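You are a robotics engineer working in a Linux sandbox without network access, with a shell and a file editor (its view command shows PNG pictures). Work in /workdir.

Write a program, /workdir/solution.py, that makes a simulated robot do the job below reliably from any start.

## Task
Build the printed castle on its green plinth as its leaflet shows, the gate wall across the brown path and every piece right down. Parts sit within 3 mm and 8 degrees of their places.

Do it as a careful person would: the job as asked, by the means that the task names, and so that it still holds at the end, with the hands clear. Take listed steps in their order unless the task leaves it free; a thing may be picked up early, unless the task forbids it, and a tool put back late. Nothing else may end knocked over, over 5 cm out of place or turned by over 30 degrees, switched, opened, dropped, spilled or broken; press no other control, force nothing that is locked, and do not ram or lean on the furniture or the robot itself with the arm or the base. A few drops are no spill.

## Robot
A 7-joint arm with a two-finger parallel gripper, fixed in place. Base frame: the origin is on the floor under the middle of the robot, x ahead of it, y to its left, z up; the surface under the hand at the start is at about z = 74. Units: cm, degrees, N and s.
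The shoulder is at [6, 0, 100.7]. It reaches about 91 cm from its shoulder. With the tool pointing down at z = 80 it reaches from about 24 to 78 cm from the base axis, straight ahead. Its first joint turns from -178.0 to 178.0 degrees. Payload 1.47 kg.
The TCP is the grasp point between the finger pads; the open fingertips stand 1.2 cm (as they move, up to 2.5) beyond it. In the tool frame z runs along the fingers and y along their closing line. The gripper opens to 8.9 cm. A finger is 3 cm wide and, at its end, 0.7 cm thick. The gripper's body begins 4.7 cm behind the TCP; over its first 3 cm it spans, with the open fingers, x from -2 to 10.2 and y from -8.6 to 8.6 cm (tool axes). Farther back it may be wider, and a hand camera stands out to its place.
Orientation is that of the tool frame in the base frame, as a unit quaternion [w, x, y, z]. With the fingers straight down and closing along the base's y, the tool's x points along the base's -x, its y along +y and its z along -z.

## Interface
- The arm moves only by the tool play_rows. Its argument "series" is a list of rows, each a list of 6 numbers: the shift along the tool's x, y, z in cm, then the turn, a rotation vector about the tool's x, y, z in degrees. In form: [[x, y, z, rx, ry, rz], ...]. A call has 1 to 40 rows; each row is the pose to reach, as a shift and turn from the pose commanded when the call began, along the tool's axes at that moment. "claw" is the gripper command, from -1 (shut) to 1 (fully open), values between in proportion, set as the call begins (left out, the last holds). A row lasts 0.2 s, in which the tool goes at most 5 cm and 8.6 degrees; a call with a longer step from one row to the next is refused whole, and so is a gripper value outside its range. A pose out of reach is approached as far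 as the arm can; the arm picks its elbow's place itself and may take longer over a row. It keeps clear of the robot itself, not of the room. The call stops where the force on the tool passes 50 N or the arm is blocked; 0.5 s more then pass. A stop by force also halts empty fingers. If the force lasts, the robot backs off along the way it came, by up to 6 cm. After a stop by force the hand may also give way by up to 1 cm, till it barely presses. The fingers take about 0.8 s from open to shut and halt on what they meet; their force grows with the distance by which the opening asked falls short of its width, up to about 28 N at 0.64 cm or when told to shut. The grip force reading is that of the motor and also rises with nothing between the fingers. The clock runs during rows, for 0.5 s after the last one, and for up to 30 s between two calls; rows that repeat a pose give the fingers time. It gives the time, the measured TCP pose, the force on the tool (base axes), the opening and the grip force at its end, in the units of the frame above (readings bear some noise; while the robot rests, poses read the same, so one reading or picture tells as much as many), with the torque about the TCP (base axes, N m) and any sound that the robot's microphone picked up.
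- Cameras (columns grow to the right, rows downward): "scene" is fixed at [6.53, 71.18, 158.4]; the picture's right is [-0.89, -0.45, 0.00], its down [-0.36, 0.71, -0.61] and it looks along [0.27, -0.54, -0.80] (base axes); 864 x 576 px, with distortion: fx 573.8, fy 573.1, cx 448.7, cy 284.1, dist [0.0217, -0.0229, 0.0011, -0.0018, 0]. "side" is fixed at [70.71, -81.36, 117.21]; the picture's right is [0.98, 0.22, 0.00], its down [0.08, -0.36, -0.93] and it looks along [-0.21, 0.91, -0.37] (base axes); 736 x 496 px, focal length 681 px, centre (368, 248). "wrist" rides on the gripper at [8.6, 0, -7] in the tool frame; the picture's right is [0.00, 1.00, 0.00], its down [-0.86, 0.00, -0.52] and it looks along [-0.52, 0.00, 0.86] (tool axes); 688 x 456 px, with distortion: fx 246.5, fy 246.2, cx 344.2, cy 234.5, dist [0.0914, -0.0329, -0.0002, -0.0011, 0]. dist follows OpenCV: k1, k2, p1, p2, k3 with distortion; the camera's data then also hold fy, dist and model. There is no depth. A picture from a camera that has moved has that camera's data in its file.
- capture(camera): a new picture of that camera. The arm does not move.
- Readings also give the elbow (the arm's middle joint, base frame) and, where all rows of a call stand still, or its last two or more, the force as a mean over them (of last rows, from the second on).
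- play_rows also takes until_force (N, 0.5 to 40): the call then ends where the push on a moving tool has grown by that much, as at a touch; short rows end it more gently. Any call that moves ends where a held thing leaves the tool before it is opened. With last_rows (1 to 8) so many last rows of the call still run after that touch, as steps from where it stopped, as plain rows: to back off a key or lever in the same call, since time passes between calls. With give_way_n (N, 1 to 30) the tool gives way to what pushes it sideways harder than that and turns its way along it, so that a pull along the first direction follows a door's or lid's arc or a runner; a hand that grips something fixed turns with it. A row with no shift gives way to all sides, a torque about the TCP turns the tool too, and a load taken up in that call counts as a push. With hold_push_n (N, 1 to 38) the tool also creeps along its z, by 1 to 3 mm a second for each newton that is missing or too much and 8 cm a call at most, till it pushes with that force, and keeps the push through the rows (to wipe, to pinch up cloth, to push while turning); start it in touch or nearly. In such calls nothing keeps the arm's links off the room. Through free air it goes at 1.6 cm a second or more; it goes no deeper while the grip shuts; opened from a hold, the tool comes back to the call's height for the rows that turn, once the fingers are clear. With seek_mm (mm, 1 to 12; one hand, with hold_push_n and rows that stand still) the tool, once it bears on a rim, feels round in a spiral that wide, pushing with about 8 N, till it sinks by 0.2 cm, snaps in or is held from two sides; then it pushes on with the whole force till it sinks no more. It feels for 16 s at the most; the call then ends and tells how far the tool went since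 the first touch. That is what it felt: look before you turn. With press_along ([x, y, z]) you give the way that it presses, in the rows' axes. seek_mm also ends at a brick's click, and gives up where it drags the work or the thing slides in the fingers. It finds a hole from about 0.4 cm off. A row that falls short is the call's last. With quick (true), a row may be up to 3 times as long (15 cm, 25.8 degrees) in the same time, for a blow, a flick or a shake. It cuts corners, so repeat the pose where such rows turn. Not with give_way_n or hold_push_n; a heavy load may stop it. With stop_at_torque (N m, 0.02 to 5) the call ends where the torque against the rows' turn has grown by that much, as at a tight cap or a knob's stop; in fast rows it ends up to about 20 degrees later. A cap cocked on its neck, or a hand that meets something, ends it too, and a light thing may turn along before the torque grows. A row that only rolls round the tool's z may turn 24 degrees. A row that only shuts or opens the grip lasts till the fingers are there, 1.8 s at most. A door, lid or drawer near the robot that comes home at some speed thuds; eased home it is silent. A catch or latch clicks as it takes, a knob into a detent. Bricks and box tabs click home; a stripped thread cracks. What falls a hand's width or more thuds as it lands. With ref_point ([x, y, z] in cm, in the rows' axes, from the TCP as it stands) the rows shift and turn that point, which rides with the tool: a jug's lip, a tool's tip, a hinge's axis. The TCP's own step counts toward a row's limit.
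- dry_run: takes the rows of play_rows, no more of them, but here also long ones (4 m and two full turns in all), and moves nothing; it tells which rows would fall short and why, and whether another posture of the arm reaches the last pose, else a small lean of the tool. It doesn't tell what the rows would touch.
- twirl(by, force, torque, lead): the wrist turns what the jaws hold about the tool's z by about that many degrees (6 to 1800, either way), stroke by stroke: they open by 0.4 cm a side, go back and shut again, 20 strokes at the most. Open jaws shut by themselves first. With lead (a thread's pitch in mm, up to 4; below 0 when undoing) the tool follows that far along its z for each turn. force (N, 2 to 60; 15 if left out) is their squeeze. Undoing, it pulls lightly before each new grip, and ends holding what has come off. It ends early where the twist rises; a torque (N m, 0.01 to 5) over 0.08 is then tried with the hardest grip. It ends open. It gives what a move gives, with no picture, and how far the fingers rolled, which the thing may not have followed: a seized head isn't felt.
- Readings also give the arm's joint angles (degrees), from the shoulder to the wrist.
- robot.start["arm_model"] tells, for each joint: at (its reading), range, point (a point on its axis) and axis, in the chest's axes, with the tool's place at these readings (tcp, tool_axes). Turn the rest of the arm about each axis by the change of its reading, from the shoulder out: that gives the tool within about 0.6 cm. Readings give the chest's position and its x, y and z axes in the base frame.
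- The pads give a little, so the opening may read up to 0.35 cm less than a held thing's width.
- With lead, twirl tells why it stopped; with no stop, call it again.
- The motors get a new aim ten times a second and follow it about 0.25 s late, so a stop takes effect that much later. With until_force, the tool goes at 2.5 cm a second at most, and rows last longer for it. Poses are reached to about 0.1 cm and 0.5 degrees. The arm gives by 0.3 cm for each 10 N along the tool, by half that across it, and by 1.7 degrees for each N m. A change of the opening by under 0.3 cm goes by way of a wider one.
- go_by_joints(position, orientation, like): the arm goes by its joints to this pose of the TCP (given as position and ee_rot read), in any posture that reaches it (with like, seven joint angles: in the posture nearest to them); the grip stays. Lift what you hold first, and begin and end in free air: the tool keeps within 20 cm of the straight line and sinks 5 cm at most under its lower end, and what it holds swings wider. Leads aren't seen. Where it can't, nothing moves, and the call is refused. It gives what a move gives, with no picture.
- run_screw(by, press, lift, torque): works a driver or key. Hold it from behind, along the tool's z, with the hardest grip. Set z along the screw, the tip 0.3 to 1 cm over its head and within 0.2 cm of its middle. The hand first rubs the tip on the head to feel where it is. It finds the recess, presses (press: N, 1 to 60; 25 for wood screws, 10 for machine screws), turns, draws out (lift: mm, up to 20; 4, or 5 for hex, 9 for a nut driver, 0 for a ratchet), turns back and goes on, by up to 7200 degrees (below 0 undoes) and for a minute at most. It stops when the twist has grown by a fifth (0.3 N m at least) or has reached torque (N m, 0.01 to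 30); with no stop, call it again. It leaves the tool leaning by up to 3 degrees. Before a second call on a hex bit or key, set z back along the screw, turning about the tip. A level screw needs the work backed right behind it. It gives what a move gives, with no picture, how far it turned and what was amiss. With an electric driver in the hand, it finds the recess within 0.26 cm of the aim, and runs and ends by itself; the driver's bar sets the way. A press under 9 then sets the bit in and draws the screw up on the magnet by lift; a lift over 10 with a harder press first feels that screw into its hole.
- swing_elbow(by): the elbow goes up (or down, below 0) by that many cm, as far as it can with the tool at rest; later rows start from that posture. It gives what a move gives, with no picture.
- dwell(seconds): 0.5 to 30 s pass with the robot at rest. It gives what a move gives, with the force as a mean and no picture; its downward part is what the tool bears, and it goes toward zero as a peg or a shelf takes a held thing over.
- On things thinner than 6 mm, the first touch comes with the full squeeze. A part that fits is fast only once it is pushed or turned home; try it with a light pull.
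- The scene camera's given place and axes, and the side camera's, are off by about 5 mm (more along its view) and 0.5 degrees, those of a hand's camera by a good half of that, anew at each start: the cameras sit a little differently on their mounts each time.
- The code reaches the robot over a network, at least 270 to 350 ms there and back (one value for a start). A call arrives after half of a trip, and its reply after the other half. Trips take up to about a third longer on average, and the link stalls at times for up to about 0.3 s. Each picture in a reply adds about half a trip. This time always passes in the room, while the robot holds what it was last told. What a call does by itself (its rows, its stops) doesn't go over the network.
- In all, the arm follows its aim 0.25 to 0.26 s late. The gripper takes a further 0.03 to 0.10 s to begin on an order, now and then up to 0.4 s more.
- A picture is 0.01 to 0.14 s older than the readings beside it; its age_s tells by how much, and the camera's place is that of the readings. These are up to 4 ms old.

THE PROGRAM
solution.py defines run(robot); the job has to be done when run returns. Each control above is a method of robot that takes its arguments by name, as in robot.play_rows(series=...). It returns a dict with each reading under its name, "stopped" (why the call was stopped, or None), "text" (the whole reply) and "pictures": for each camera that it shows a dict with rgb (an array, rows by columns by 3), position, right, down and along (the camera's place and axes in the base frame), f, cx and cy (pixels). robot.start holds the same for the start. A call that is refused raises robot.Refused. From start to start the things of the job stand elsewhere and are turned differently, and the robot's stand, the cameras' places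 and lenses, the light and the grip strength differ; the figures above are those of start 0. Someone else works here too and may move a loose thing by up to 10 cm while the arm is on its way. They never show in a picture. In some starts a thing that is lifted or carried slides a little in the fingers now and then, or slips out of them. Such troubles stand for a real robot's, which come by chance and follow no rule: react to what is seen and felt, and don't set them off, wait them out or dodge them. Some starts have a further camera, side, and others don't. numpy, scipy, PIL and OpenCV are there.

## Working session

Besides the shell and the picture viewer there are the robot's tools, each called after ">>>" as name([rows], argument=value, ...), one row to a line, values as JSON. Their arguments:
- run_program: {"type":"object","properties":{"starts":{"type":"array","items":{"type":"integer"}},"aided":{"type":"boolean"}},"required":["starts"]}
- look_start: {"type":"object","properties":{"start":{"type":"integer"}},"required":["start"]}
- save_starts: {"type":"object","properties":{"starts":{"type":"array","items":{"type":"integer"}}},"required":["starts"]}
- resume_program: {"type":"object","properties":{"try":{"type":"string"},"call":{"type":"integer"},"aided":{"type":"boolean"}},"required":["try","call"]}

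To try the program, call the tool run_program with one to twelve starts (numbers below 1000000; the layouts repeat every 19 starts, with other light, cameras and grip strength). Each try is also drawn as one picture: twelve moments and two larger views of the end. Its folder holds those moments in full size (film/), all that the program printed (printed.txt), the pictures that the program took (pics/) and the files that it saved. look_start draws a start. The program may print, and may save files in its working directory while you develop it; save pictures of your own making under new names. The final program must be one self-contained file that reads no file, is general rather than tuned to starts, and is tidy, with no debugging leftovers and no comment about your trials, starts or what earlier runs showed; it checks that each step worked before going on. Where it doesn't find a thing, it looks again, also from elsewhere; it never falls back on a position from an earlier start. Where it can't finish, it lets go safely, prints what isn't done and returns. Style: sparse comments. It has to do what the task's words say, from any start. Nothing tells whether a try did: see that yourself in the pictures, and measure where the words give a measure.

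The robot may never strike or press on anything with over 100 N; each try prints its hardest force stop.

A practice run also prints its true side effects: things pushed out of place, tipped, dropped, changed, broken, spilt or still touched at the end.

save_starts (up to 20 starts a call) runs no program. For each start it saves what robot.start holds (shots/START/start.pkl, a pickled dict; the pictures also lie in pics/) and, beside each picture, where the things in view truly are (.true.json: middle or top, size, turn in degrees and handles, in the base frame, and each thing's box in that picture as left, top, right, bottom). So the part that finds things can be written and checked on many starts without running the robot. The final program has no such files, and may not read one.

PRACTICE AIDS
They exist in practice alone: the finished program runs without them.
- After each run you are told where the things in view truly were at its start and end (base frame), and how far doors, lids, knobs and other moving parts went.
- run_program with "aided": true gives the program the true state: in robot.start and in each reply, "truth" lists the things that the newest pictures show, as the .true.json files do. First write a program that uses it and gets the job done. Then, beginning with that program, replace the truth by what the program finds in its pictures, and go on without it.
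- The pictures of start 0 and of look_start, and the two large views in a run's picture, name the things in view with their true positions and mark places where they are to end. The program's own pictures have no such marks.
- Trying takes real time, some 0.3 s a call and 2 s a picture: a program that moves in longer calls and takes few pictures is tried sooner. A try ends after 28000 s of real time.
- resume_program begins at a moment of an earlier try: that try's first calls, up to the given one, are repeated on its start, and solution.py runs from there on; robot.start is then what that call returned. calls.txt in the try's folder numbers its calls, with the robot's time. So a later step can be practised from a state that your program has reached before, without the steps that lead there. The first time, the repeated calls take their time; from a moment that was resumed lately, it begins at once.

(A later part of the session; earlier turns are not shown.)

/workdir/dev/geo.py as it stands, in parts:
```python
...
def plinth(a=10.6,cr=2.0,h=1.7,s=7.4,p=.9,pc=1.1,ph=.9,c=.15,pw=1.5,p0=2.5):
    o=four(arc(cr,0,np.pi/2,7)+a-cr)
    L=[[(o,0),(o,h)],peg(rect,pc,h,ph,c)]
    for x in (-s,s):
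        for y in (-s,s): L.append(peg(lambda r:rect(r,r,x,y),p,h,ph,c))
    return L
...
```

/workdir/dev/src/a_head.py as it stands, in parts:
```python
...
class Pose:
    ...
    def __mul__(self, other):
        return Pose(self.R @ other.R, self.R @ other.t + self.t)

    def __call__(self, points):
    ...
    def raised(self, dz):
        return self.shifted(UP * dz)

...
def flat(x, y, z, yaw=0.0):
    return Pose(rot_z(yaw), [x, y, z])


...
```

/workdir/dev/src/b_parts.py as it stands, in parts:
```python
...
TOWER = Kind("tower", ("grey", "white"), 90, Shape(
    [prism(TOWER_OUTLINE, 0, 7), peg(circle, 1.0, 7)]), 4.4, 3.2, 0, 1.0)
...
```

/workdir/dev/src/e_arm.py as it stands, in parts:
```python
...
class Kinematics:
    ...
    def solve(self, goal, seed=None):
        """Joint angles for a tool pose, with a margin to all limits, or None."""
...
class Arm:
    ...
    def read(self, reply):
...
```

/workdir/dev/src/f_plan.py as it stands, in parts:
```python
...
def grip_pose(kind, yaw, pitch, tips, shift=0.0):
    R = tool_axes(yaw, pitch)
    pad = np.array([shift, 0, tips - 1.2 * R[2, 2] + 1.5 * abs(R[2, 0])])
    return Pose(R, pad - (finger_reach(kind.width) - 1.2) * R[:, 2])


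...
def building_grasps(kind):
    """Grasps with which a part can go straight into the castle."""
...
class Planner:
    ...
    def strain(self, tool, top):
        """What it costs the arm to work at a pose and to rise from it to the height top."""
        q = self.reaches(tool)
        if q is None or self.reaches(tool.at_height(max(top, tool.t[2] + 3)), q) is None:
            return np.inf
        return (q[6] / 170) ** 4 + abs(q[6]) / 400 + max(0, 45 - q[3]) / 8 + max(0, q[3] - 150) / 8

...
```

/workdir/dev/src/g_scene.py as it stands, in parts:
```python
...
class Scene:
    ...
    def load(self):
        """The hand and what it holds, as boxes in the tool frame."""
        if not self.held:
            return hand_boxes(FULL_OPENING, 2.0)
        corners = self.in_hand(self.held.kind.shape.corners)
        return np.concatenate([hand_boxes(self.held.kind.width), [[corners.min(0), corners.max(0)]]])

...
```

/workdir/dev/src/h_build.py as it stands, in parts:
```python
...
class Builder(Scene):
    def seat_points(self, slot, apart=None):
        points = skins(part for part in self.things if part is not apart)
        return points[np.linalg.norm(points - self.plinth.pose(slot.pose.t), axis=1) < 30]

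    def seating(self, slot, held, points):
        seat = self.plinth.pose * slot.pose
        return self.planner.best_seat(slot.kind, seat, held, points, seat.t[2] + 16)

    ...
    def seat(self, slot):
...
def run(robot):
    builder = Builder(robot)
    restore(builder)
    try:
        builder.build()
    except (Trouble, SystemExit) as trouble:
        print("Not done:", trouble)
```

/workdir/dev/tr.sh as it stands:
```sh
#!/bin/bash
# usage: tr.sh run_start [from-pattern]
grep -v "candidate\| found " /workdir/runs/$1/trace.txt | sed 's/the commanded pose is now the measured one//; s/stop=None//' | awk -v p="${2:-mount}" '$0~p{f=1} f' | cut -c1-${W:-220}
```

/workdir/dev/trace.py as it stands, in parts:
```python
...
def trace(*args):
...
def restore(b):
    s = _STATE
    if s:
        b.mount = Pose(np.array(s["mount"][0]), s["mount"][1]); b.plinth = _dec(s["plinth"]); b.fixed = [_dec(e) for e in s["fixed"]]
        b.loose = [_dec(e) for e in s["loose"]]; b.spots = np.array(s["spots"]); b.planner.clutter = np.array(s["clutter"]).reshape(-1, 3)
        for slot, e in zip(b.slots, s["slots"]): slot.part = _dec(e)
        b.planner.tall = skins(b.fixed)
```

>>> run_program(starts=[0,2,3,4,5,6,7,8])

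```text
start 0: the program ran to its end; ended at 388 s after 229 calls; force stops 0; side effects: none; picture: runs/009_start0/film.png
truly, at the start (base frame, cm): castle plinth middle [52.7, 18.7, 75.3], turned -45.0 degrees; round tower middle [57.8, 33.9, 77.9], turned -142.0 degrees; tower battlement middle [31.3, 44.1, 75.2], turned -144.0 degrees; pointed turret middle [33.2, 22.5, 77.0], turned 98.0 degrees; round tower middle [36.4, 10.1, 77.9], turned -122.0 degrees; tower battlement middle [27.2, 30.8, 75.2], turned 112.0 degrees; pointed turret middle [15.8, 31.5, 77.0], turned 42.0 degrees; round tower middle [39.7, 48.3, 77.9], turned -69.0 degrees; tower battlement middle [36.0, 34.4, 75.2], turned 120.0 degrees; pointed turret middle [19.4, 47.3, 77.0], turned -81.0 degrees; round tower middle [48.6, 41.0, 77.9], turned -91.0 degrees; tower battlement middle [32.8, 56.2, 75.2], turned -174.0 degrees; pointed turret middle [8.7, 37.2, 77.0], turned -121.0 degrees; plain wall middle [64.4, -8.7, 76.6], turned 127.0 degrees; plain wall middle [68.6, -2.7, 76.6], turned 124.0 degrees; plain wall middle [74.9, 12.0, 76.6], turned 79.0 degrees
truly, at the end (base frame, cm): castle plinth middle [52.7, 18.7, 75.3], turned -45.0 degrees; round tower middle [63.3, 18.8, 79.5], turned -135.0 degrees; tower battlement middle [31.3, 44.1, 75.2], turned -144.0 degrees; pointed turret middle [33.2, 22.5, 77.0], turned 98.0 degrees; round tower middle [42.1, 18.7, 79.5], turned -132.0 degrees; tower battlement middle [27.2, 30.8, 75.2], turned 112.0 degrees; pointed turret middle [15.8, 31.5, 77.0], turned 42.0 degrees; round tower middle [52.7, 8.1, 79.5], turned -135.0 degrees; tower battlement middle [36.0, 34.4, 75.2], turned 120.0 degrees; pointed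 turret middle [19.4, 47.3, 77.0], turned -81.0 degrees; round tower middle [52.7, 29.4, 79.5], turned -135.0 degrees; tower battlement middle [32.8, 56.2, 75.2], turned -174.0 degrees; pointed turret middle [8.7, 37.2, 77.0], turned -121.0 degrees; plain wall middle [58.0, 13.5, 78.2], turned -135.0 degrees; plain wall middle [47.4, 24.2, 78.2], turned -135.0 degrees; plain wall middle [58.0, 24.0, 78.2], turned -45.0 degrees
Not done: the battlement isn't in place

start 2: the program ran to its end; ended at 370 s after 226 calls; force stops 0; side effects: none; picture: runs/009_start2/film.png
truly, at the start (base frame, cm): castle plinth middle [52.5, 19.5, 75.3], turned -44.0 degrees; round tower middle [45.5, 3.9, 77.9], turned 124.0 degrees; tower battlement middle [21.6, 24.1, 75.2], turned -171.0 degrees; pointed turret middle [29.8, 50.7, 77.0], turned 46.0 degrees; round tower middle [32.6, 22.8, 77.9], turned -111.0 degrees; tower battlement middle [11.7, 38.3, 75.2], turned -7.0 degrees; pointed turret middle [47.3, 36.1, 77.0], turned 16.0 degrees; round tower middle [16.7, 47.0, 77.9], turned -157.0 degrees; tower battlement middle [43.5, 46.9, 75.2], turned 16.0 degrees; pointed turret middle [52.1, 61.9, 77.0], turned 13.0 degrees; round tower middle [56.9, 36.0, 77.9], turned -136.0 degrees; tower battlement middle [39.2, 33.2, 75.2], turned -58.0 degrees; pointed turret middle [45.3, 56.5, 77.0], turned -45.0 degrees; plain wall middle [64.0, -0.5, 76.6], turned -22.0 degrees; plain wall middle [67.9, 6.7, 76.6], turned -40.0 degrees; plain wall middle [78.7, 9.6, 76.6], turned -126.0 degrees
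truly, at the end (base frame, cm): castle plinth middle [52.5, 19.5, 75.3], turned -44.0 degrees; round tower middle [63.1, 19.7, 79.5], turned 133.0 degrees; tower battlement middle [21.6, 24.1, 75.2], turned -171.0 degrees; pointed turret middle [29.8, 50.7, 77.0], turned 46.0 degrees; round tower middle [41.9, 19.3, 79.5], turned -134.0 degrees; tower battlement middle [11.7, 38.3, 75.2], turned -7.0 degrees; pointed turret middle [47.3, 36.1, 77.0], turned 16.0 degrees; round tower middle [52.6, 8.9, 79.5], turned 137.0 degrees; tower battlement middle [43.5, 46.9, 75.2], turned 16.0 degrees; pointed turret middle [52.1, 61.9, 77.0], turned 13.0 degrees; round tower middle [52.3, 30.1, 79.5], turned 135.0 degrees; tower battlement middle [39.2, 33.2, 75.2], turned -58.0 degrees; pointed turret middle [45.3, 56.5, 77.0], turned -45.0 degrees; plain wall middle [47.1, 24.7, 78.2], turned 47.0 degrees; plain wall middle [57.6, 25.0, 78.2], turned -44.0 degrees; plain wall middle [57.8, 14.3, 78.2], turned -134.0 degrees
Not done: dropped

start 3: the program ran to its end; ended at 220 s after 129 calls; force stops 0; side effects: none; picture: runs/009_start3/film.png
truly, at the start (base frame, cm): castle plinth middle [40.0, 5.2, 75.3], turned -93.0 degrees; round tower middle [23.1, -0.4, 77.9], turned 149.0 degrees; tower battlement middle [28.8, 23.6, 75.2], turned -103.0 degrees; pointed turret middle [23.7, 16.3, 77.0], turned 153.0 degrees; round tower middle [35.1, 52.9, 77.9], turned -46.0 degrees; tower battlement middle [62.1, 35.7, 75.2], turned -112.0 degrees; pointed turret middle [23.4, 50.3, 77.0], turned -129.0 degrees; round tower middle [48.9, 37.5, 77.9], turned -59.0 degrees; tower battlement middle [31.4, 42.4, 75.2], turned 75.0 degrees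; pointed turret middle [59.3, 43.8, 77.0], turned -172.0 degrees; round tower middle [42.2, 22.2, 77.9], turned 100.0 degrees; tower battlement middle [44.1, 45.9, 75.2], turned -134.0 degrees; pointed turret middle [33.6, 31.2, 77.0], turned 21.0 degrees; plain wall middle [33.4, -16.6, 76.6], turned -70.0 degrees; plain wall middle [40.4, -14.4, 76.6], turned -83.0 degrees; plain wall middle [55.0, -16.4, 76.6], turned -132.0 degrees
truly, at the end (base frame, cm): castle plinth middle [40.0, 5.2, 75.3], turned -93.0 degrees; round tower middle [23.1, -0.4, 77.9], turned 149.0 degrees; tower battlement middle [28.8, 23.6, 75.2], turned -103.0 degrees; pointed turret middle [23.7, 16.3, 77.0], turned 153.0 degrees; round tower middle [32.9, 13.0, 79.5], turned -93.0 degrees; tower battlement middle [62.1, 35.7, 75.2], turned -112.0 degrees; pointed turret middle [23.4, 50.3, 77.0], turned -129.0 degrees; round tower middle [47.9, 12.3, 79.5], turned -93.0 degrees; tower battlement middle [31.4, 42.4, 75.2], turned 75.0 degrees; pointed turret middle [59.3, 43.8, 77.0], turned -172.0 degrees; round tower middle [47.1, -2.7, 79.5], turned 87.0 degrees; tower battlement middle [44.1, 45.9, 75.2], turned -134.0 degrees; pointed turret middle [33.6, 31.2, 77.0], turned 21.0 degrees; plain wall middle [33.4, -16.6, 76.6], turned -70.0 degrees; plain wall middle [40.4, -14.4, 76.6], turned -83.0 degrees; plain wall middle [55.0, -16.4, 76.6], turned -132.0 degrees
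Not done: the tower isn't in place

start 4: the program ran to its end; ended at 306 s after 188 calls; force stops 0; side effects: castle wall is still touched; picture: runs/009_start4/film.png
truly, at the start (base frame, cm): castle plinth middle [59.8, 25.8, 75.3], turned -45.0 degrees; round tower middle [46.5, 37.6, 77.9], turned -18.0 degrees; tower battlement middle [36.9, 29.6, 75.2], turned -72.0 degrees; pointed turret middle [41.1, 21.2, 77.0], turned 158.0 degrees; round tower middle [29.6, 35.8, 77.9], turned 160.0 degrees; tower battlement middle [67.8, 43.2, 75.2], turned 112.0 degrees; pointed turret middle [34.8, 53.2, 77.0], turned 158.0 degrees; round tower middle [53.2, 64.2, 77.9], turned 150.0 degrees; tower battlement middle [41.0, 44.0, 75.2], turned -55.0 degrees; pointed turret middle [24.7, 42.0, 77.0], turned -95.0 degrees; round tower middle [57.0, 46.1, 77.9], turned 168.0 degrees; tower battlement middle [51.4, 53.7, 75.2], turned -142.0 degrees; pointed turret middle [24.3, 57.0, 77.0], turned -40.0 degrees; plain wall middle [70.2, 6.5, 76.6], turned 135.0 degrees; plain wall middle [73.5, 11.0, 76.6], turned -50.0 degrees; plain wall middle [88.9, 17.7, 76.6], turned -59.0 degrees
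truly, at the end (base frame, cm): castle plinth middle [59.7, 25.8, 75.3], turned -45.0 degrees; round tower middle [70.4, 25.8, 79.5], turned -45.0 degrees; tower battlement middle [36.9, 29.6, 75.2], turned -72.0 degrees; pointed turret middle [41.1, 21.2, 77.0], turned 158.0 degrees; round tower middle [49.1, 25.8, 79.5], turned 135.0 degrees; tower battlement middle [67.8, 43.2, 75.2], turned 112.0 degrees; pointed turret middle [34.8, 53.2, 77.0], turned 158.0 degrees; round tower middle [59.7, 15.2, 79.5], turned 135.0 degrees; tower battlement middle [41.0, 44.0, 75.2], turned -55.0 degrees; pointed turret middle [24.7, 42.0, 77.0], turned -95.0 degrees; round tower middle [59.8, 36.4, 79.5], turned 136.0 degrees; tower battlement middle [51.4, 53.7, 75.2], turned -142.0 degrees; pointed turret middle [24.3, 57.0, 77.0], turned -40.0 degrees; plain wall middle [56.5, 29.1, 78.9], turned -135.0 degrees; plain wall middle [65.2, 31.1, 78.2], turned -45.0 degrees; plain wall middle [88.9, 17.7, 76.6], turned -59.0 degrees
Not done: stuck

start 5: the program ran to its end; ended at 363 s after 215 calls; force stops 0; side effects: none; picture: runs/009_start5/film.png
truly, at the start (base frame, cm): castle plinth middle [55.5, 1.0, 75.3], turned -90.0 degrees; round tower middle [45.6, 41.2, 77.9], turned -178.0 degrees; tower battlement middle [38.5, 26.9, 75.2], turned -91.0 degrees; pointed turret middle [39.0, 43.6, 77.0], turned 63.0 degrees; round tower middle [46.2, 21.6, 77.9], turned -96.0 degrees; tower battlement middle [59.4, 26.5, 75.2], turned -89.0 degrees; pointed turret middle [60.9, 19.0, 77.0], turned 69.0 degrees; round tower middle [64.0, 40.0, 77.9], turned 133.0 degrees; tower battlement middle [38.3, 16.0, 75.2], turned -168.0 degrees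; pointed turret middle [54.4, 16.8, 77.0], turned 140.0 degrees; round tower middle [68.3, 19.1, 77.9], turned 172.0 degrees; tower battlement middle [80.5, 29.2, 75.2], turned 22.0 degrees; pointed turret middle [70.2, 29.9, 77.0], turned -67.0 degrees; plain wall middle [43.7, -28.3, 76.6], turned -4.0 degrees; plain wall middle [50.4, -14.3, 76.6], turned 26.0 degrees; plain wall middle [69.8, -16.8, 76.6], turned -114.0 degrees
truly, at the end (base frame, cm): castle plinth middle [55.5, 1.0, 75.3], turned -90.0 degrees; round tower middle [48.0, -6.5, 79.5], turned 178.0 degrees; tower battlement middle [38.5, 26.9, 75.2], turned -91.0 degrees; pointed turret middle [39.0, 43.6, 77.0], turned 63.0 degrees; round tower middle [63.0, -6.4, 79.5], turned -90.0 degrees; tower battlement middle [59.4, 26.5, 75.2], turned -89.0 degrees; pointed turret middle [60.9, 19.0, 77.0], turned 69.0 degrees; round tower middle [48.0, 8.6, 79.5], turned 91.0 degrees; tower battlement middle [38.3, 16.0, 75.2], turned -168.0 degrees; pointed turret middle [54.4, 16.8, 77.0], turned 140.0 degrees; round tower middle [63.0, 8.6, 79.5], turned -180.0 degrees; tower battlement middle [80.5, 29.2, 75.2], turned 22.0 degrees; pointed turret middle [70.2, 29.9, 77.0], turned -67.0 degrees; plain wall middle [55.6, 8.5, 78.2], turned 0.0 degrees; plain wall middle [55.6, -6.5, 78.2], turned -180.0 degrees; plain wall middle [63.1, 1.1, 78.2], turned -90.0 degrees
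Not done: the battlement isn't in place

start 6: the program ran to its end; ended at 355 s after 209 calls; force stops 0; side effects: castle wall is still touched; picture: runs/009_start6/film.png
truly, at the start (base frame, cm): castle plinth middle [55.5, 11.0, 75.3], turned -90.0 degrees; round tower middle [74.0, 38.0, 77.9], turned -73.0 degrees; tower battlement middle [64.8, 36.7, 75.2], turned -98.0 degrees; pointed turret middle [68.4, 26.8, 77.0], turned 72.0 degrees; round tower middle [38.0, 15.2, 77.9], turned -141.0 degrees; tower battlement middle [45.4, 52.4, 75.2], turned 79.0 degrees; pointed turret middle [70.6, 47.4, 77.0], turned 75.0 degrees; round tower middle [39.8, 39.3, 77.9], turned -61.0 degrees; tower battlement middle [53.8, 38.4, 75.2], turned 161.0 degrees; pointed turret middle [38.4, 22.7, 77.0], turned -37.0 degrees; round tower middle [56.0, 27.9, 77.9], turned -163.0 degrees; tower battlement middle [70.5, 8.4, 75.2], turned -91.0 degrees; pointed turret middle [54.7, 47.0, 77.0], turned 129.0 degrees; plain wall middle [38.8, -0.3, 76.6], turned -107.0 degrees; plain wall middle [54.0, -16.2, 76.6], turned -47.0 degrees; plain wall middle [61.5, -12.6, 76.6], turned -83.0 degrees
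truly, at the end (base frame, cm): castle plinth middle [55.5, 11.0, 75.3], turned -90.0 degrees; round tower middle [48.0, 3.5, 79.5], turned 0.0 degrees; tower battlement middle [64.8, 36.7, 75.2], turned -98.0 degrees; pointed turret middle [68.4, 26.8, 77.0], turned 72.0 degrees; round tower middle [63.0, 18.5, 79.5], turned -180.0 degrees; tower battlement middle [45.4, 52.4, 75.2], turned 79.0 degrees; pointed turret middle [70.6, 47.4, 77.0], turned 75.0 degrees; round tower middle [48.0, 18.5, 79.5], turned -89.0 degrees; tower battlement middle [53.8, 38.4, 75.2], turned 161.0 degrees; pointed turret middle [38.4, 22.7, 77.0], turned -37.0 degrees; round tower middle [63.1, 3.5, 79.5], turned -180.0 degrees; tower battlement middle [70.5, 8.4, 75.2], turned -91.0 degrees; pointed turret middle [54.7, 47.0, 77.0], turned 129.0 degrees; plain wall middle [55.6, 18.5, 78.2], turned 180.0 degrees; plain wall middle [63.1, 11.0, 78.2], turned 90.0 degrees; plain wall middle [55.4, 4.7, 85.1], turned -1.0 degrees
Not done: stuck

start 7: the program ran to its end; ended at 340 s after 209 calls; force stops 0; side effects: none; picture: runs/009_start7/film.png
truly, at the start (base frame, cm): castle plinth middle [56.2, 29.3, 75.3], turned -45.0 degrees; round tower middle [37.3, 53.9, 77.9], turned 33.0 degrees; tower battlement middle [29.6, 37.4, 75.2], turned 53.0 degrees; pointed turret middle [34.6, 43.7, 77.0], turned -2.0 degrees; round tower middle [17.9, 50.2, 77.9], turned -171.0 degrees; tower battlement middle [28.4, 66.6, 75.2], turned -95.0 degrees; pointed turret middle [38.8, 24.1, 77.0], turned 112.0 degrees; round tower middle [48.9, 49.0, 77.9], turned 28.0 degrees; tower battlement middle [41.8, 38.3, 75.2], turned -92.0 degrees; pointed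 turret middle [26.3, 54.1, 77.0], turned 8.0 degrees; round tower middle [39.9, 75.0, 77.9], turned 42.0 degrees; tower battlement middle [54.9, 62.5, 75.2], turned -152.0 degrees; pointed turret middle [41.6, 59.9, 77.0], turned 2.0 degrees; plain wall middle [64.9, 10.4, 76.6], turned -40.0 degrees; plain wall middle [69.4, 11.4, 76.6], turned -41.0 degrees; plain wall middle [77.8, 25.6, 76.6], turned 174.0 degrees
truly, at the end (base frame, cm): castle plinth middle [56.2, 29.3, 75.3], turned -45.0 degrees; round tower middle [56.3, 40.0, 79.5], turned 45.0 degrees; tower battlement middle [29.6, 37.4, 75.2], turned 53.0 degrees; pointed turret middle [34.6, 43.7, 77.0], turned -2.0 degrees; round tower middle [45.6, 29.4, 79.5], turned 134.0 degrees; tower battlement middle [28.4, 66.6, 75.2], turned -95.0 degrees; pointed turret middle [38.8, 24.1, 77.0], turned 112.0 degrees; round tower middle [66.9, 29.3, 79.5], turned 44.0 degrees; tower battlement middle [41.8, 38.3, 75.2], turned -92.0 degrees; pointed turret middle [26.3, 54.1, 77.0], turned 8.0 degrees; round tower middle [56.2, 18.7, 79.5], turned 45.0 degrees; tower battlement middle [54.9, 62.5, 75.2], turned -152.0 degrees; pointed turret middle [41.6, 59.9, 77.0], turned 2.0 degrees; plain wall middle [51.1, 34.7, 78.2], turned 45.0 degrees; plain wall middle [59.8, 27.3, 78.2], turned 44.0 degrees; plain wall middle [61.7, 34.6, 78.2], turned 135.0 degrees
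Not done: the gate wall isn't in place

start 8: the program ran to its end; ended at 359 s after 217 calls; force stops 0; side effects: none; picture: runs/009_start8/film.png
truly, at the start (base frame, cm): castle plinth middle [41.1, 34.5, 75.3], turned -39.0 degrees; round tower middle [16.5, 38.2, 77.9], turned 118.0 degrees; tower battlement middle [11.8, 44.3, 75.2], turned -45.0 degrees; pointed turret middle [1.5, 47.3, 77.0], turned 161.0 degrees; round tower middle [34.4, 71.8, 77.9], turned -103.0 degrees; tower battlement middle [9.2, 52.4, 75.2], turned 150.0 degrees; pointed turret middle [6.6, 62.3, 77.0], turned -69.0 degrees; round tower middle [17.9, 68.8, 77.9], turned -124.0 degrees; tower battlement middle [24.2, 43.6, 75.2], turned -32.0 degrees; pointed turret middle [29.4, 23.4, 77.0], turned -86.0 degrees; round tower middle [31.6, 50.4, 77.9], turned 69.0 degrees; tower battlement middle [26.8, 56.1, 75.2], turned -51.0 degrees; pointed turret middle [17.6, 59.5, 77.0], turned -158.0 degrees; plain wall middle [56.9, 20.9, 76.6], turned -37.0 degrees; plain wall middle [61.2, 5.6, 76.6], turned -121.0 degrees; plain wall middle [61.4, 25.4, 76.6], turned 155.0 degrees
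truly, at the end (base frame, cm): castle plinth middle [41.1, 34.5, 75.3], turned -39.0 degrees; round tower middle [40.0, 45.0, 79.5], turned 52.0 degrees; tower battlement middle [11.8, 44.3, 75.2], turned -45.0 degrees; pointed turret middle [1.5, 47.3, 77.0], turned 161.0 degrees; round tower middle [42.2, 24.0, 79.5], turned -130.0 degrees; tower battlement middle [9.2, 52.4, 75.2], turned 150.0 degrees; pointed turret middle [6.6, 62.3, 77.0], turned -69.0 degrees; round tower middle [30.5, 33.4, 79.5], turned -131.0 degrees; tower battlement middle [24.2, 43.6, 75.2], turned -32.0 degrees; pointed turret middle [29.4, 23.4, 77.0], turned -86.0 degrees; round tower middle [51.6, 35.7, 79.5], turned 50.0 degrees; tower battlement middle [26.8, 56.1, 75.2], turned -51.0 degrees; pointed turret middle [17.6, 59.5, 77.0], turned -158.0 degrees; plain wall middle [45.7, 40.4, 78.2], turned -39.0 degrees; plain wall middle [46.9, 29.9, 78.2], turned -129.0 degrees; plain wall middle [35.3, 39.2, 78.2], turned -129.0 degrees
Not done: the keep isn't in place
```

```bash
cd /workdir; for s in 0 2 3 4 5 6 7 8; do echo "== $s"; dev/tr.sh 009_start$s | grep "TROUBLE\|SLID\|seated\|stage" | cut -c1-130 | awk '{k=$0; sub(/^ *[0-9]+ /,"",k); if(k!=p) print; p=k}'; done
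```

```text
== 0
 170 seated tower [-0.04, -0.06, 0.03] [-0.17, -0.07, -0.45]
 236 seated tower [0.01, 0.0, -0.03] [0.11, 0.14, 0.01]
 285 seated tower [0.0, 0.03, 0.04] [0.26, 0.07, 0.15]
 313 TROUBLE the tower wasn't where it had been
 348 seated tower [0.04, 0.01, -0.02] [-0.05, 0.18, -0.09]
 391 seated wall [-0.1, 0.02, 0.03] [0.02, 0.22, -0.02]
 412 held wall 0.83 316 [0.07, 0.0, -0.25] [-0.12, 0.43, 0.02] 0.46 [0.02, 0.0, -0.0] [-0.02, -0.34, -0.01] SLID
 425 seated wall [-0.03, -0.08, 0.09] [-0.11, 0.01, 0.17]
 440 held wall 0.81 314 [-0.07, -0.02, 0.06] [0.34, 0.32, -0.05] 0.48 [0.01, -0.02, 0.0] [0.16, 0.05, 0.0] SLID
 465 seated wall [0.02, 0.01, 0.05] [-0.0, -0.21, 0.12]
 503 seated gate wall [-0.07, 0.38, -0.02] [0.04, -0.36, -0.16]
 518 held keep 0.84 311 [-0.07, -0.02, 0.05] [0.13, -0.13, 0.09] 0.65 [-0.05, -0.02, 0.01] [0.08, 0.27, 0.14] SLID
 532 seated keep [0.0, 0.0, -14.58] [0.08, 0.01, 0.44]
 533 stage battlement 0.02 [15.00 0.00]
 535 TROUBLE there is no room for the battlement
 535 stage battlement 0.02 [15.00 0.00]
 537 TROUBLE there is no room for the battlement
 537 stage battlement 0.02 [15.00 0.00]
 539 TROUBLE there is no room for the battlement
 539 stage battlement 0.02 [15.00 0.00]
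 540 TROUBLE there is no room for the battlement
 541 stage battlement 0.02 [15.00 0.00]
 542 TROUBLE there is no room for the battlement
== 2
 169 seated tower [0.16, -0.03, 0.1] [-0.38, 0.04, 0.12]
 224 seated tower [0.02, 0.12, -0.01] [-0.03, 0.1, -0.32]
 290 seated tower [0.01, 0.01, 0.05] [0.17, 0.3, 0.18]
 320 TROUBLE the tower wasn't where it had been
 359 seated tower [0.05, -0.03, 0.02] [-0.04, 0.29, -0.53]
 374 held wall 0.82 328 [-0.04, -0.01, 0.08] [0.55, 0.32, -0.13] 0.55 [-0.05, -0.02, -0.01] [0.24, -0.2, 0.04] SLID
 400 seated wall [-0.11, -0.03, 0.08] [-0.37, -0.03, 0.38]
 419 held wall 0.82 338 [-0.01, 0.01, 0.07] [-0.26, 0.64, -0.09] 0.64 [0.01, 0.01, 0.0] [-0.06, -0.32, -0.1] SLID
 435 seated wall [-0.02, -0.02, 0.07] [0.06, -0.17, 0.25]
 459 held wall 0.83 309 [0.06, 0.01, -0.46] [-0.01, 0.06, -0.03] 0.38 [-0.01, 0.0, -0.0] [0.05, -0.09, -0.03] SLID
 489 seated wall [0.75, -1.18, 0.08] [-0.54, -0.11, 0.39]
 509 TROUBLE slip wall <60.82 -6.31 85.43 yaw -6.8 tilt 0.4>
== 3
 154 held tower 0.74 423 [-0.09, -0.05, 0.13] [0.3, 0.26, 0.21] 0.43 [-0.01, -0.01, -0.01] [0.04, 0.09, -0.64] SLID
 179 seated tower [0.19, -0.01, 0.09] [0.01, 0.05, 0.1]
 196 held tower 0.77 418 [-0.07, -0.05, 0.12] [0.22, -0.28, -0.33] 0.50 [-0.05, -0.02, -0.0] [-0.02, 0.27, -0.84] SLID
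 247 seated tower [0.02, 0.09, 0.09] [-0.03, 0.04, 0.42]
 282 held tower 0.77 408 [0.05, -0.06, 0.1] [0.4, 0.37, -0.04] 0.60 [-0.03, -0.03, -0.0] [0.16, -0.02, -0.57] SLID
 323 seated tower [0.02, 0.05, 0.07] [-0.01, 0.07, -0.03]
 327 stage tower 2.01 [-60.00 -40.00]
 331 TROUBLE there is no room for the tower
 332 stage tower 2.01 [-60.00 -40.00]
 336 TROUBLE there is no room for the tower
 337 stage tower 2.01 [-60.00 -40.00]
 342 TROUBLE there is no room for the tower
 343 stage tower 2.01 [-60.00 -40.00]
 348 TROUBLE there is no room for the tower
 349 stage tower 2.01 [-60.00 -40.00]
 353 TROUBLE there is no room for the tower
== 4
 179 seated tower [0.02, 0.09, -0.03] [0.6, 0.04, 0.48]
 240 seated tower [0.01, -0.0, -0.03] [0.26, -0.14, 0.46]
 304 seated tower [0.01, -0.04, -0.05] [0.12, -0.12, 0.36]
 322 held tower 0.79 381 [-0.11, -0.03, 0.1] [0.18, -0.06, -0.31] 0.45 [-0.04, -0.01, -0.01] [-0.02, 0.3, -0.37] SLID
 348 seated tower [0.0, 0.01, 0.06] [0.1, -0.03, -0.0]
 363 held wall 0.85 315 [-0.14, -0.03, 0.02] [0.35, 0.28, -0.14] 0.55 [-0.01, -0.03, 0.0] [0.09, 0.08, -0.11] SLID
 394 seated wall [0.02, -0.04, -0.01] [0.06, -0.2, 0.05]
 408 held wall 0.81 315 [0.23, -0.03, 0.0] [0.06, 0.54, -0.03] 0.50 [-0.0, -0.02, -0.01] [0.15, -0.07, 0.01] SLID
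 443 held wall 0.83 317 [-0.26, 0.0, 0.17] [0.23, -7.46, -0.25] 0.45 [0.01, 0.0, -0.0] [0.04, -0.25, -0.14] SLID
 443 seated wall [-0.02, -0.67, 0.56] [-0.39, 7.24, -0.21]
== 5
 166 seated tower [0.1, 0.02, -0.04] [-0.01, -0.13, 0.36]
 196 seated tower [-0.02, 0.03, -0.0] [0.15, 0.14, 0.48]
 256 seated tower [-0.02, 0.04, -0.0] [0.06, -0.22, -0.08]
 326 seated tower [0.04, -0.02, -0.01] [-0.03, -0.31, 0.19]
 363 seated wall [-0.1, -0.07, 0.04] [-0.06, 0.25, -0.11]
 385 held wall 0.83 302 [0.06, 0.01, -0.52] [-0.11, 0.59, 0.15] 0.46 [-0.02, 0.0, 0.01] [0.02, 0.3, 0.11] SLID
 410 seated wall [0.0, 0.04, 0.03] [0.07, -0.12, 0.22]
 430 held wall 0.86 316 [0.0, -0.01, 0.08] [-0.04, 0.32, -0.13] 0.68 [-0.04, -0.01, 0.0] [-0.01, -0.14, -0.16] SLID
 455 seated wall [-0.03, 0.09, 0.05] [0.08, 0.07, 0.36]
 470 held wall 0.84 306 [-0.1, -0.01, 0.09] [0.5, 0.49, -0.18] 0.47 [-0.03, -0.01, 0.01] [0.19, 0.12, -0.1] SLID
 501 seated gate wall [-0.03, -0.23, -0.08] [-0.21, -0.19, -0.11]
 529 seated keep [-0.02, -0.03, -14.25] [-0.06, 0.12, -0.15]
 531 stage battlement 0.01 [0.00 0.00]
 533 TROUBLE there is no room for the battlement
 533 stage battlement 0.01 [0.00 0.00]
 535 TROUBLE there is no room for the battlement
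 535 stage battlement 0.01 [0.00 0.00]
 537 TROUBLE there is no room for the battlement
 538 stage battlement 0.01 [0.00 0.00]
 539 TROUBLE there is no room for the battlement
 540 stage battlement 0.01 [0.00 0.00]
 542 TROUBLE there is no room for the battlement
== 6
 201 seated tower [0.04, -0.12, -0.02] [0.0, -0.06, 0.03]
 225 TROUBLE the tower isn't between the fingers
 250 held tower 0.74 452 [-0.08, -0.04, 0.15] [-0.07, 0.27, -0.08] 0.42 [-0.04, -0.02, -0.01] [-0.11, 0.18, -0.37] SLID
 289 seated tower [0.12, 0.04, 0.08] [-0.0, 0.03, -0.43]
 309 held tower 0.74 473 [-0.03, -0.06, 0.17] [0.41, 0.1, 0.1] 0.45 [-0.04, -0.02, -0.0] [0.01, 0.28, -0.75] SLID
 334 seated tower [0.0, 0.01, 0.13] [0.02, 0.06, 0.32]
 368 seated tower [-0.05, -0.03, 0.01] [-0.05, 0.16, 0.0]
 413 seated wall [0.08, 0.19, 0.09] [0.13, -0.38, -0.13]
 429 held wall 0.74 349 [-0.09, -0.04, 0.1] [-0.11, 0.11, -0.09] 0.41 [-0.02, -0.03, 0.0] [-0.03, -0.05, -0.18] SLID
 453 seated wall [-0.01, 0.08, 0.07] [0.17, 0.16, -0.27]
 470 held wall 0.84 341 [-0.18, -0.06, 0.07] [0.59, 0.25, 0.02] 0.24 [-0.01, -0.02, -0.01] [0.07, 0.01, 0.06] SLID
 501 held wall 0.83 349 [0.08, 0.0, 0.03] [-0.27, 2.39, 0.05] 0.48 [0.01, 0.01, 0.0] [-0.1, 0.22, -0.06] SLID
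 501 seated wall [-4.06, 1.28, 4.04] [0.52, -2.64, 0.17]
== 7
 162 seated tower [-0.06, -0.08, -0.02] [0.17, -0.16, -0.13]
 202 seated tower [-0.02, 0.01, 0.02] [0.08, -0.02, -0.06]
 270 seated tower [-0.08, 0.04, -0.04] [0.26, 0.0, -0.15]
 275 stage tower 1.23 [30.00 30.00]
 357 seated tower [-0.01, -0.01, -0.04] [-0.15, -0.36, 0.17]
 401 seated wall [0.02, 0.02, 0.06] [-0.16, -0.2, 0.15]
 420 held wall 0.86 315 [-0.11, -0.03, 0.03] [0.24, 0.46, -0.03] 0.54 [-0.01, -0.03, -0.0] [0.11, 0.06, -0.03] SLID
 438 seated wall [-0.01, 0.04, 0.0] [-0.12, -0.1, 0.32]
 452 held wall 0.85 309 [0.17, -0.04, 0.05] [0.49, 0.79, 0.0] 0.50 [0.03, -0.03, 0.0] [0.17, -0.05, 0.04] SLID
 486 seated wall [2.61, -0.41, -0.02] [-0.09, -0.33, -0.25]
 489 stage gate wall 0.34 [180.00 0.00]
 491 TROUBLE there is no room for the gate wall
 491 stage gate wall 0.34 [180.00 0.00]
 494 TROUBLE there is no room for the gate wall
 494 stage gate wall 0.34 [180.00 0.00]
 496 TROUBLE there is no room for the gate wall
 496 stage gate wall 0.34 [180.00 0.00]
 499 TROUBLE there is no room for the gate wall
 499 stage gate wall 0.34 [180.00 0.00]
 501 TROUBLE there is no room for the gate wall
== 8
 156 held tower 0.75 410 [-0.15, -0.01, 0.1] [-0.44, 0.36, 0.15] 0.45 [-0.03, -0.0, -0.01] [-0.11, 0.0, -0.11] SLID
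 172 seated tower [0.01, 0.01, 0.06] [0.05, -0.01, -0.39]
 219 seated tower [-0.01, -0.03, -0.04] [0.31, -0.18, 0.35]
 290 seated tower [-0.01, -0.01, 0.01] [0.15, -0.21, 0.18]
 312 TROUBLE the tower wasn't where it had been
 349 seated tower [-0.03, 0.0, 0.05] [0.16, 0.12, -0.47]
 366 held wall 0.81 315 [-0.17, -0.04, 0.01] [0.3, 0.46, 0.01] 0.44 [-0.02, -0.04, -0.0] [0.11, 0.0, 0.02] SLID
 389 seated wall [0.2, -0.01, 0.02] [0.18, -0.21, 0.45]
 403 held wall 0.86 317 [-0.25, -0.03, 0.06] [0.31, 0.28, -0.05] 0.42 [0.0, -0.03, 0.0] [0.14, 0.06, -0.05] SLID
 428 seated wall [0.01, 0.08, 0.04] [-0.02, -0.1, 0.24]
 442 held wall 0.82 317 [-0.1, -0.03, 0.06] [-0.07, 0.2, 0.02] 0.43 [0.0, -0.02, -0.0] [-0.01, 0.07, 0.01] SLID
 466 seated wall [0.03, 0.09, 0.02] [0.03, 0.13, 0.09]
 481 held wall 0.80 315 [-0.11, -0.03, 0.06] [0.28, 0.29, 0.17] 0.42 [-0.02, -0.02, -0.0] [0.05, 0.05, 0.15] SLID
 520 seated gate wall [72678.39, 58207.44, -356394.17] [-0.23, 0.03, 0.17]
 522 stage keep 6.86 [0.00 50.00]
 524 TROUBLE there is no room for the keep
 524 stage keep 6.86 [0.00 50.00]
 526 TROUBLE there is no room for the keep
 526 stage keep 6.86 [0.00 50.00]
 527 TROUBLE there is no room for the keep
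 527 stage keep 6.86 [0.00 50.00]
 529 TROUBLE there is no room for the keep
 529 stage keep 6.86 [0.00 50.00]
 531 TROUBLE there is no room for the keep
```

```bash
cd /workdir; W=170 dev/tr.sh 009_start2 | sed -n '/STEP tower/,/seated/p' | sed 's/q=\[.*//' | head -75 | tail -60; W=250 dev/tr.sh 009_start2 | tail -22 | head -10
```

```text
 156 castle <52.37 19.48 74.00 yaw -44.0 tilt 0.0> 0.81 450
 157 held tower 0.73 397 [0.11, -0.0, 0.13] [0.1, 0.26, 0.06] 0.60 [0.02, 0.0, 0.01] [0.09, -0.14, -0.03] 
 159 play 4 [62.93, 19.62, 82.8] [-0.09, -0.11, -0.1] {} t=123.0 F=[0.9, -0.2, -0.9] op=4.37 g=27 
 160 look <62.83 19.49 82.70 yaw 46.0 tilt 179.4>
 160 castle <52.36 19.47 74.00 yaw -44.1 tilt 0.0> 0.70 849
 161 held tower 0.74 428 [0.09, -0.0, 0.11] [-0.06, 0.28, 0.15] 0.65 [0.02, -0.0, 0.02] [-0.04, -0.05, 0.11] 
 161 error [-0.13, 0.03, 1.31] [0.26, 0.04, 0.41]
 162 play 2 [62.91, 19.58, 82.79] [0.05, 0.07, 0.05] {} t=125.0 F=[-0.3, -0.8, -0.1] op=4.37 g=28 
 164 look <62.96 19.64 82.79 yaw 45.5 tilt 179.2>
 164 castle <52.38 19.47 74.00 yaw -44.1 tilt 0.0> 0.68 839
 164 held tower 0.73 429 [0.08, 0.0, 0.09] [-0.02, 0.3, 0.06] 0.67 [0.02, -0.0, 0.03] [-0.02, 0.1, 0.07] 
 164 error [0.04, 0.0, 1.42] [-0.19, 0.4, -0.02]
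 166 play 2 [62.92, 19.57, 81.14] [0.07, 0.11, 0.3] {'until_force': 4} t=127.5 F=[-0.5, 0.1, 0.8] op=4.37 g=27 
 166 push 4 [0.07, 0.11, 0.08] [-0.5, 0.1, 0.8]
 169 look <62.96 19.65 81.44 yaw 45.5 tilt 179.6>
 169 castle <52.32 19.45 74.00 yaw -44.2 tilt 0.0> 0.65 406
 169 held tower 0.73 431 [0.06, 0.0, 0.08] [0.06, 0.24, -0.01] 0.70 [0.01, -0.0, 0.02] [0.05, 0.14, 0.05] 
 169 seated tower [0.16, -0.03, 0.1] [-0.38, 0.04, 0.12]
 171 STEP tower 0.39 <56.82 35.98 74.00 yaw 44.4 tilt 0.0> [45.00 0.00] 6.60
 173 play 4 [62.99, 19.68, 88.44] [-0.07, 0.0, -0.08] {} t=131.9 F=[-0.1, 0.3, 0.0] op=5.53 g=0 
 174 play 9 [56.82, 35.98, 88.4] [0.27, 0.1, 0.07] {'claw': 0.4881623449830894} t=134.5 F=[0.0, 0.2, -0.1] op=6.54 g=0 
 176 play 2 [56.82, 35.98, 86.64] [-0.06, -0.05, -0.03] {} t=135.7 F=[0.1, -0.2, -0.4] op=6.54 g=0 
 178 look <56.71 35.93 86.57 yaw 89.5 tilt 179.9>
 178 confirm tower 0.75 [-0.01, -0.04, 0.0] -0.75
 180 play 3 [56.81, 35.94, 79.54] [-0.1, -0.0, 0.12] {'until_force': 5} t=140.2 F=[-0.1, -0.1, 0.6] op=6.54 g=0 
 182 look <56.67 35.95 79.60 yaw 88.7 tilt 180.0>
 182 confirm tower 0.59 [0.01, -0.06, 0.0] -0.25
 182 miss [0.07, -0.15, -0.06]
 185 play 3 [56.67, 35.95, 79.6] [0.06, 0.01, 0.08] {'claw': -1.0} t=142.6 F=[-0.3, 0.1, -0.8] op=4.41 g=28 
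 190 look <56.70 35.96 79.63 yaw 88.7 tilt 180.0>
 191 held tower 0.75 440 [0.03, -0.0, 0.14] [0.03, -0.04, 0.31] 0.63 [-0.01, -0.0, 0.01] [0.03, 0.05, 0.23] 
 203 play 20 [52.19, 30.06, 91.58] [0.01, -0.04, -0.08] {} t=148.1 F=[-1.6, -0.1, -1.4] op=4.41 g=28 
 206 look <52.20 29.96 91.48 yaw 0.6 tilt 180.0>
 206 castle <52.43 19.44 74.00 yaw -43.9 tilt 0.0> 0.70 767
 206 held tower 0.72 441 [0.04, -0.0, 0.14] [-0.03, -0.04, 0.3] 0.66 [0.0, -0.0, 0.01] [-0.02, 0.08, 0.11] 
 211 play 5 [52.24, 30.05, 82.66] [0.04, 0.01, 0.15] {} t=150.6 F=[-0.6, 0.1, -1.7] op=4.41 g=28 
 215 look <52.26 30.02 82.79 yaw 0.7 tilt 180.0>
 215 castle <52.46 19.44 74.00 yaw -43.9 tilt 0.0> 0.69 1172
 215 held tower 0.74 440 [0.04, 0.0, 0.14] [0.03, -0.22, -0.07] 0.66 [0.01, 0.0, 0.01] [0.02, -0.02, -0.07] 
 215 error [0.02, -0.01, 1.53] [0.08, 0.04, -0.15]
 220 play 2 [52.25, 30.05, 81.04] [0.09, 0.06, 0.23] {'until_force': 4} t=153.2 F=[0.4, -0.5, -0.5] op=4.41 g=27 
 220 push 4 [0.09, 0.06, 0.01] [0.4, -0.5, -0.5]
 224 look <52.31 30.09 81.24 yaw 0.6 tilt 180.0>
 224 castle <52.46 19.42 74.00 yaw -43.7 tilt 0.0> 0.62 388
 224 held tower 0.74 441 [0.04, 0.0, 0.13] [-0.02, 0.03, 0.1] 0.65 [0.01, -0.0, 0.01] [-0.02, 0.16, 0.08] 
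 224 seated tower [0.02, 0.12, -0.01] [-0.03, 0.1, -0.32]
 228 STEP tower 0.52 <32.51 22.80 74.00 yaw -21.1 tilt 0.0> [75.00 0.00] 6.60
 231 play 4 [52.34, 30.11, 88.4] [-0.07, 0.12, -0.0] {} t=157.3 F=[0.2, 0.3, -0.2] op=5.66 g=0 
 234 play 10 [32.51, 22.8, 88.4] [0.31, -0.12, -0.11] {'claw': 0.4881623449830894} t=160.2 F=[-1.5, 0.3, -0.1] op=6.65 g=0 
 237 play 2 [32.51, 22.8, 86.64] [-0.04, 0.01, 0.04] {} t=161.4 F=[0.0, -0.3, 0.5] op=6.65 g=0 
 240 look <32.47 22.80 86.68 yaw 53.9 tilt 180.0>
 240 confirm tower 0.76 [0.03, -0.04, 0.0] 0.05
 244 play 3 [32.54, 22.76, 79.54] [-0.04, -0.03, 0.07] {'until_force': 5} t=165.9 F=[0.2, -0.5, 0.3] op=6.65 g=0 
 247 look <32.45 22.72 79.61 yaw 53.9 tilt 180.0>
 247 confirm tower 0.57 [-0.07, -0.14, 0.0] 0.58
 247 miss [0.07, -0.07, -0.07]
 250 play 3 [32.45, 22.72, 79.61] [0.06, 0.02, 0.03] {'claw': -1.0} t=168.3 F=[0.4, -0.7, 0.6] op=4.35 g=28 
 252 look <32.46 22.72 79.62 yaw 53.9 tilt 180.0>
 253 held tower 0.78 401 [0.08, 0.0, 0.14] [-0.02, 0.14, -0.13] 0.67 [0.0, -0.0, 0.0] [-0.04, -0.09, 0.07] 
 259 play 11 [41.85, 19.18, 91.55] [-0.04, 0.04, -0.11] {} t=172.0 F=[0.1, -0.1, -0.9] op=4.35 g=28 
 499 look <63.18 -13.55 84.42 yaw 3.7 tilt 180.0>
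 499 confirm wall 0.88 [-0.05, -0.02, 0.0] -0.08
 501 play 3 [63.22, -13.66, 78.5] [-0.03, 0.04, 0.02] {'until_force': 5} t=346.6 F=[-0.9, 0.2, -0.3] op=3.65 g=0 q=[-9, 36, -6, 99, 4, 46, -20]  
 503 look <63.18 -13.67 78.49 yaw 4.2 tilt 180.0>
 503 confirm wall 0.73 [-0.02, -0.02, 0.0] 0.00
 503 miss [-0.02, -0.01, 0.0]
 505 play 3 [63.18, -13.67, 78.49] [0.02, 0.05, 0.05] {'claw': -1.0} t=349.0 F=[1.0, 0.5, -0.2] op=1.41 g=28 q=[-9, 36, -6, 99, 4, 46, -20]  ['mean force: [-0.07, 0.25, 0.16]']
 506 look <63.18 -13.67 78.49 yaw 4.2 tilt 180.0>
 506 held wall 0.80 331 [0.02, 0.0, 0.08] [0.18, 0.21, -0.32] 0.71 [-0.01, -0.0, 0.03] [0.08, 0.3, -0.29] 
 509 play 16 [47.32, 11.16, 92.1] [13.48, -17.5, -2.16] {} t=352.2 F=[1.4, 3.9, 1.1] op=0.01 g=20 q=[-1, 19, -6, 104, 3, 56, -2] stop=stopped in row 9: the held thing left the tool;  ['stopped in row 9: the held thing left the tool; the commanded pos
```

View /workdir/runs/009_start2/film.png

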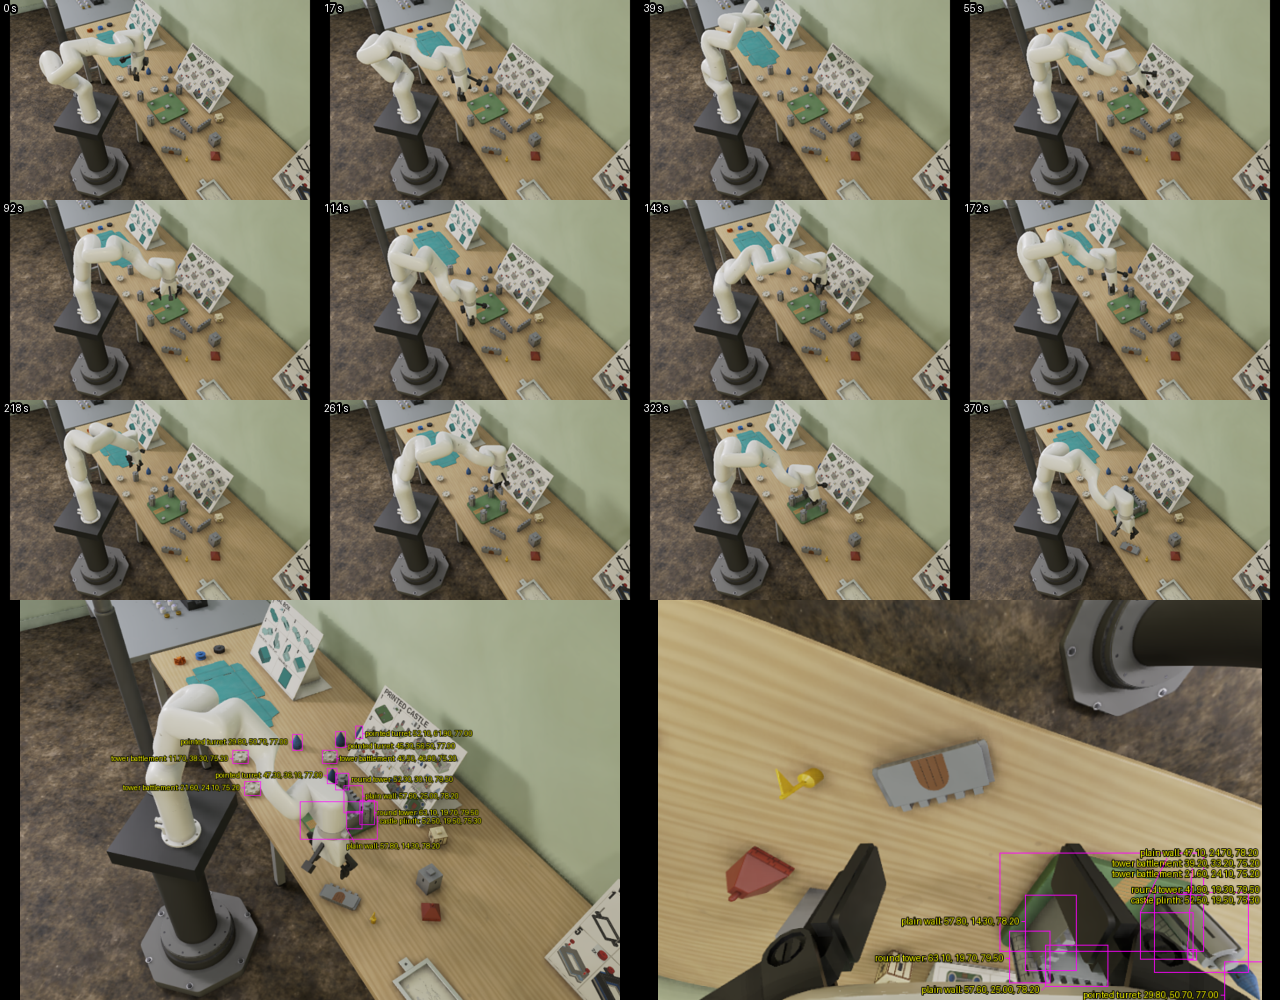

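```bash
cd /workdir; python3 - <<'EOF'
p='dev/src/a_head.py'; s=open(p).read()
s=s.replace('''        return Pose(self.R @ other.R, self.R @ other.t + self.t)
''','''        R = self.R @ other.R
        return Pose(1.5 * R - 0.5 * R @ R.T @ R, self.R @ other.t + self.t)  # kept orthonormal
''')
open(p,'w').write(s)
p='dev/lib.py'; s=open(p).read()
s+='''
_t = open('/workdir/dev/trace.py').read(); exec(_t[_t.index('_STATE = None'):]); _pickle = pickle
class FakeRobot:
    def __init__(self, s): self.start = pickle.load(open(f'/workdir/shots/{s % 19}/start.pkl', 'rb'))
def state(run, t=None):
    global _STATE
    f = sorted(glob.glob(f'/workdir/runs/{run}/state_*.pkl'))[-1] if t is None else f'/workdir/runs/{run}/state_{t:04d}.pkl'
    _STATE = pickle.load(open(f, 'rb'))
    r = FakeRobot(int(run.split('start')[1])); r.start.update(_STATE['start'])
    b = Builder(r); restore(b); return b
'''
open(p,'w').write(s)
EOF
cat > /tmp/t11.py <<'EOF'
exec(open('/workdir/dev/lib.py').read())
b=state('009_start3'); pn=b.planner
slot=[s for s in b.slots if not s.part][0]; seat=b.plinth.pose*slot.pose; print(seat.t, pn.kin.range.T, pn.kin.shoulder)
for pitch in (0,-10,-20,10):
  for yaw in (0,60,90):
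    for dz in (0,10):
        tool=(flat(*seat.t)*grip_pose(TOWER,yaw,pitch,3.2)).raised(dz)
        print(pitch,yaw,dz,pn.kin.solve(tool),pn.strain(tool,seat.t[2]+16))
print(b.seating(slot,building_grasps(TOWER)[0].held,b.seat_points(slot)))
print(len(b.spots))
EOF
OMP_NUM_THREADS=1 python3 /tmp/t11.py
```

```text
[32.1  -1.97 75.6 ] [[-175. -116. -175.   -3. -175.  -95. -175.]
 [ 175.  118.  175.  181.  175.  178.  175.]] [  6.     0.02 100.72]
0 0 0 None inf
0 0 10 [ -4.41 -40.12   0.   160.6    0.    59.53  -4.39] 1.3353652841683266
0 60 0 None inf
0 60 10 [ -4.4  -40.12   0.   160.59   0.    59.53 -64.37] 1.5056955264565692
0 90 0 None inf
0 90 10 [ -4.4  -40.13   0.   160.6    0.    59.53 -94.37] 1.6553859115761256
-10 0 0 [ -3.93 -16.14   0.   160.52  -0.94  45.6   -3.19] 1.3234494836351414
-10 0 10 [ -3.84 -29.69   0.   152.05  -0.71  67.62  -3.48] 0.2646904827775468
-10 60 0 [  1.18 -20.14   0.   164.88 -13.02  41.22 -48.53] 1.9874858840836347
-10 60 10 [  2.7  -34.72   0.   156.28  -9.34  64.18 -52.78] 0.9268036015693049
-10 90 0 None inf
-10 90 10 [  3.81 -39.99   0.   160.4  -11.45  60.76 -80.45] 1.5517532967773235
-20 0 0 [ -3.48  -7.32   0.   151.43  -1.43  55.86  -2.45] 0.18492835207316288
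-20 0 10 [ -3.37 -19.54   0.   143.65  -1.18  75.86  -2.85] 0.007125718126616825
-20 60 0 [  7.18 -14.25   0.   159.33 -20.96  49.24 -37.13] 1.2610921270731634
-20 60 10 [  9.13 -28.05   0.   151.57 -16.36  70.18 -43.42] 0.3096429465949514
-20 90 0 None inf
-20 90 10 [ 12.05 -37.49   0.   159.29 -21.79  64.26 -67.32] 1.3540103696039267
10 0 0 None inf
10 0 10 None inf
10 60 0 None inf
10 60 10 [-12.05 -44.17   0.   163.48  11.22  58.08 -77.75] 1.9225800871338798
10 90 0 None inf
10 90 10 [ -12.49  -38.34    0.    159.14   11.09   61.83 -107.94] 1.5751303861600987
(inf, <__main__.Pose object at 0x7f11c83a9cd0>)
533
```

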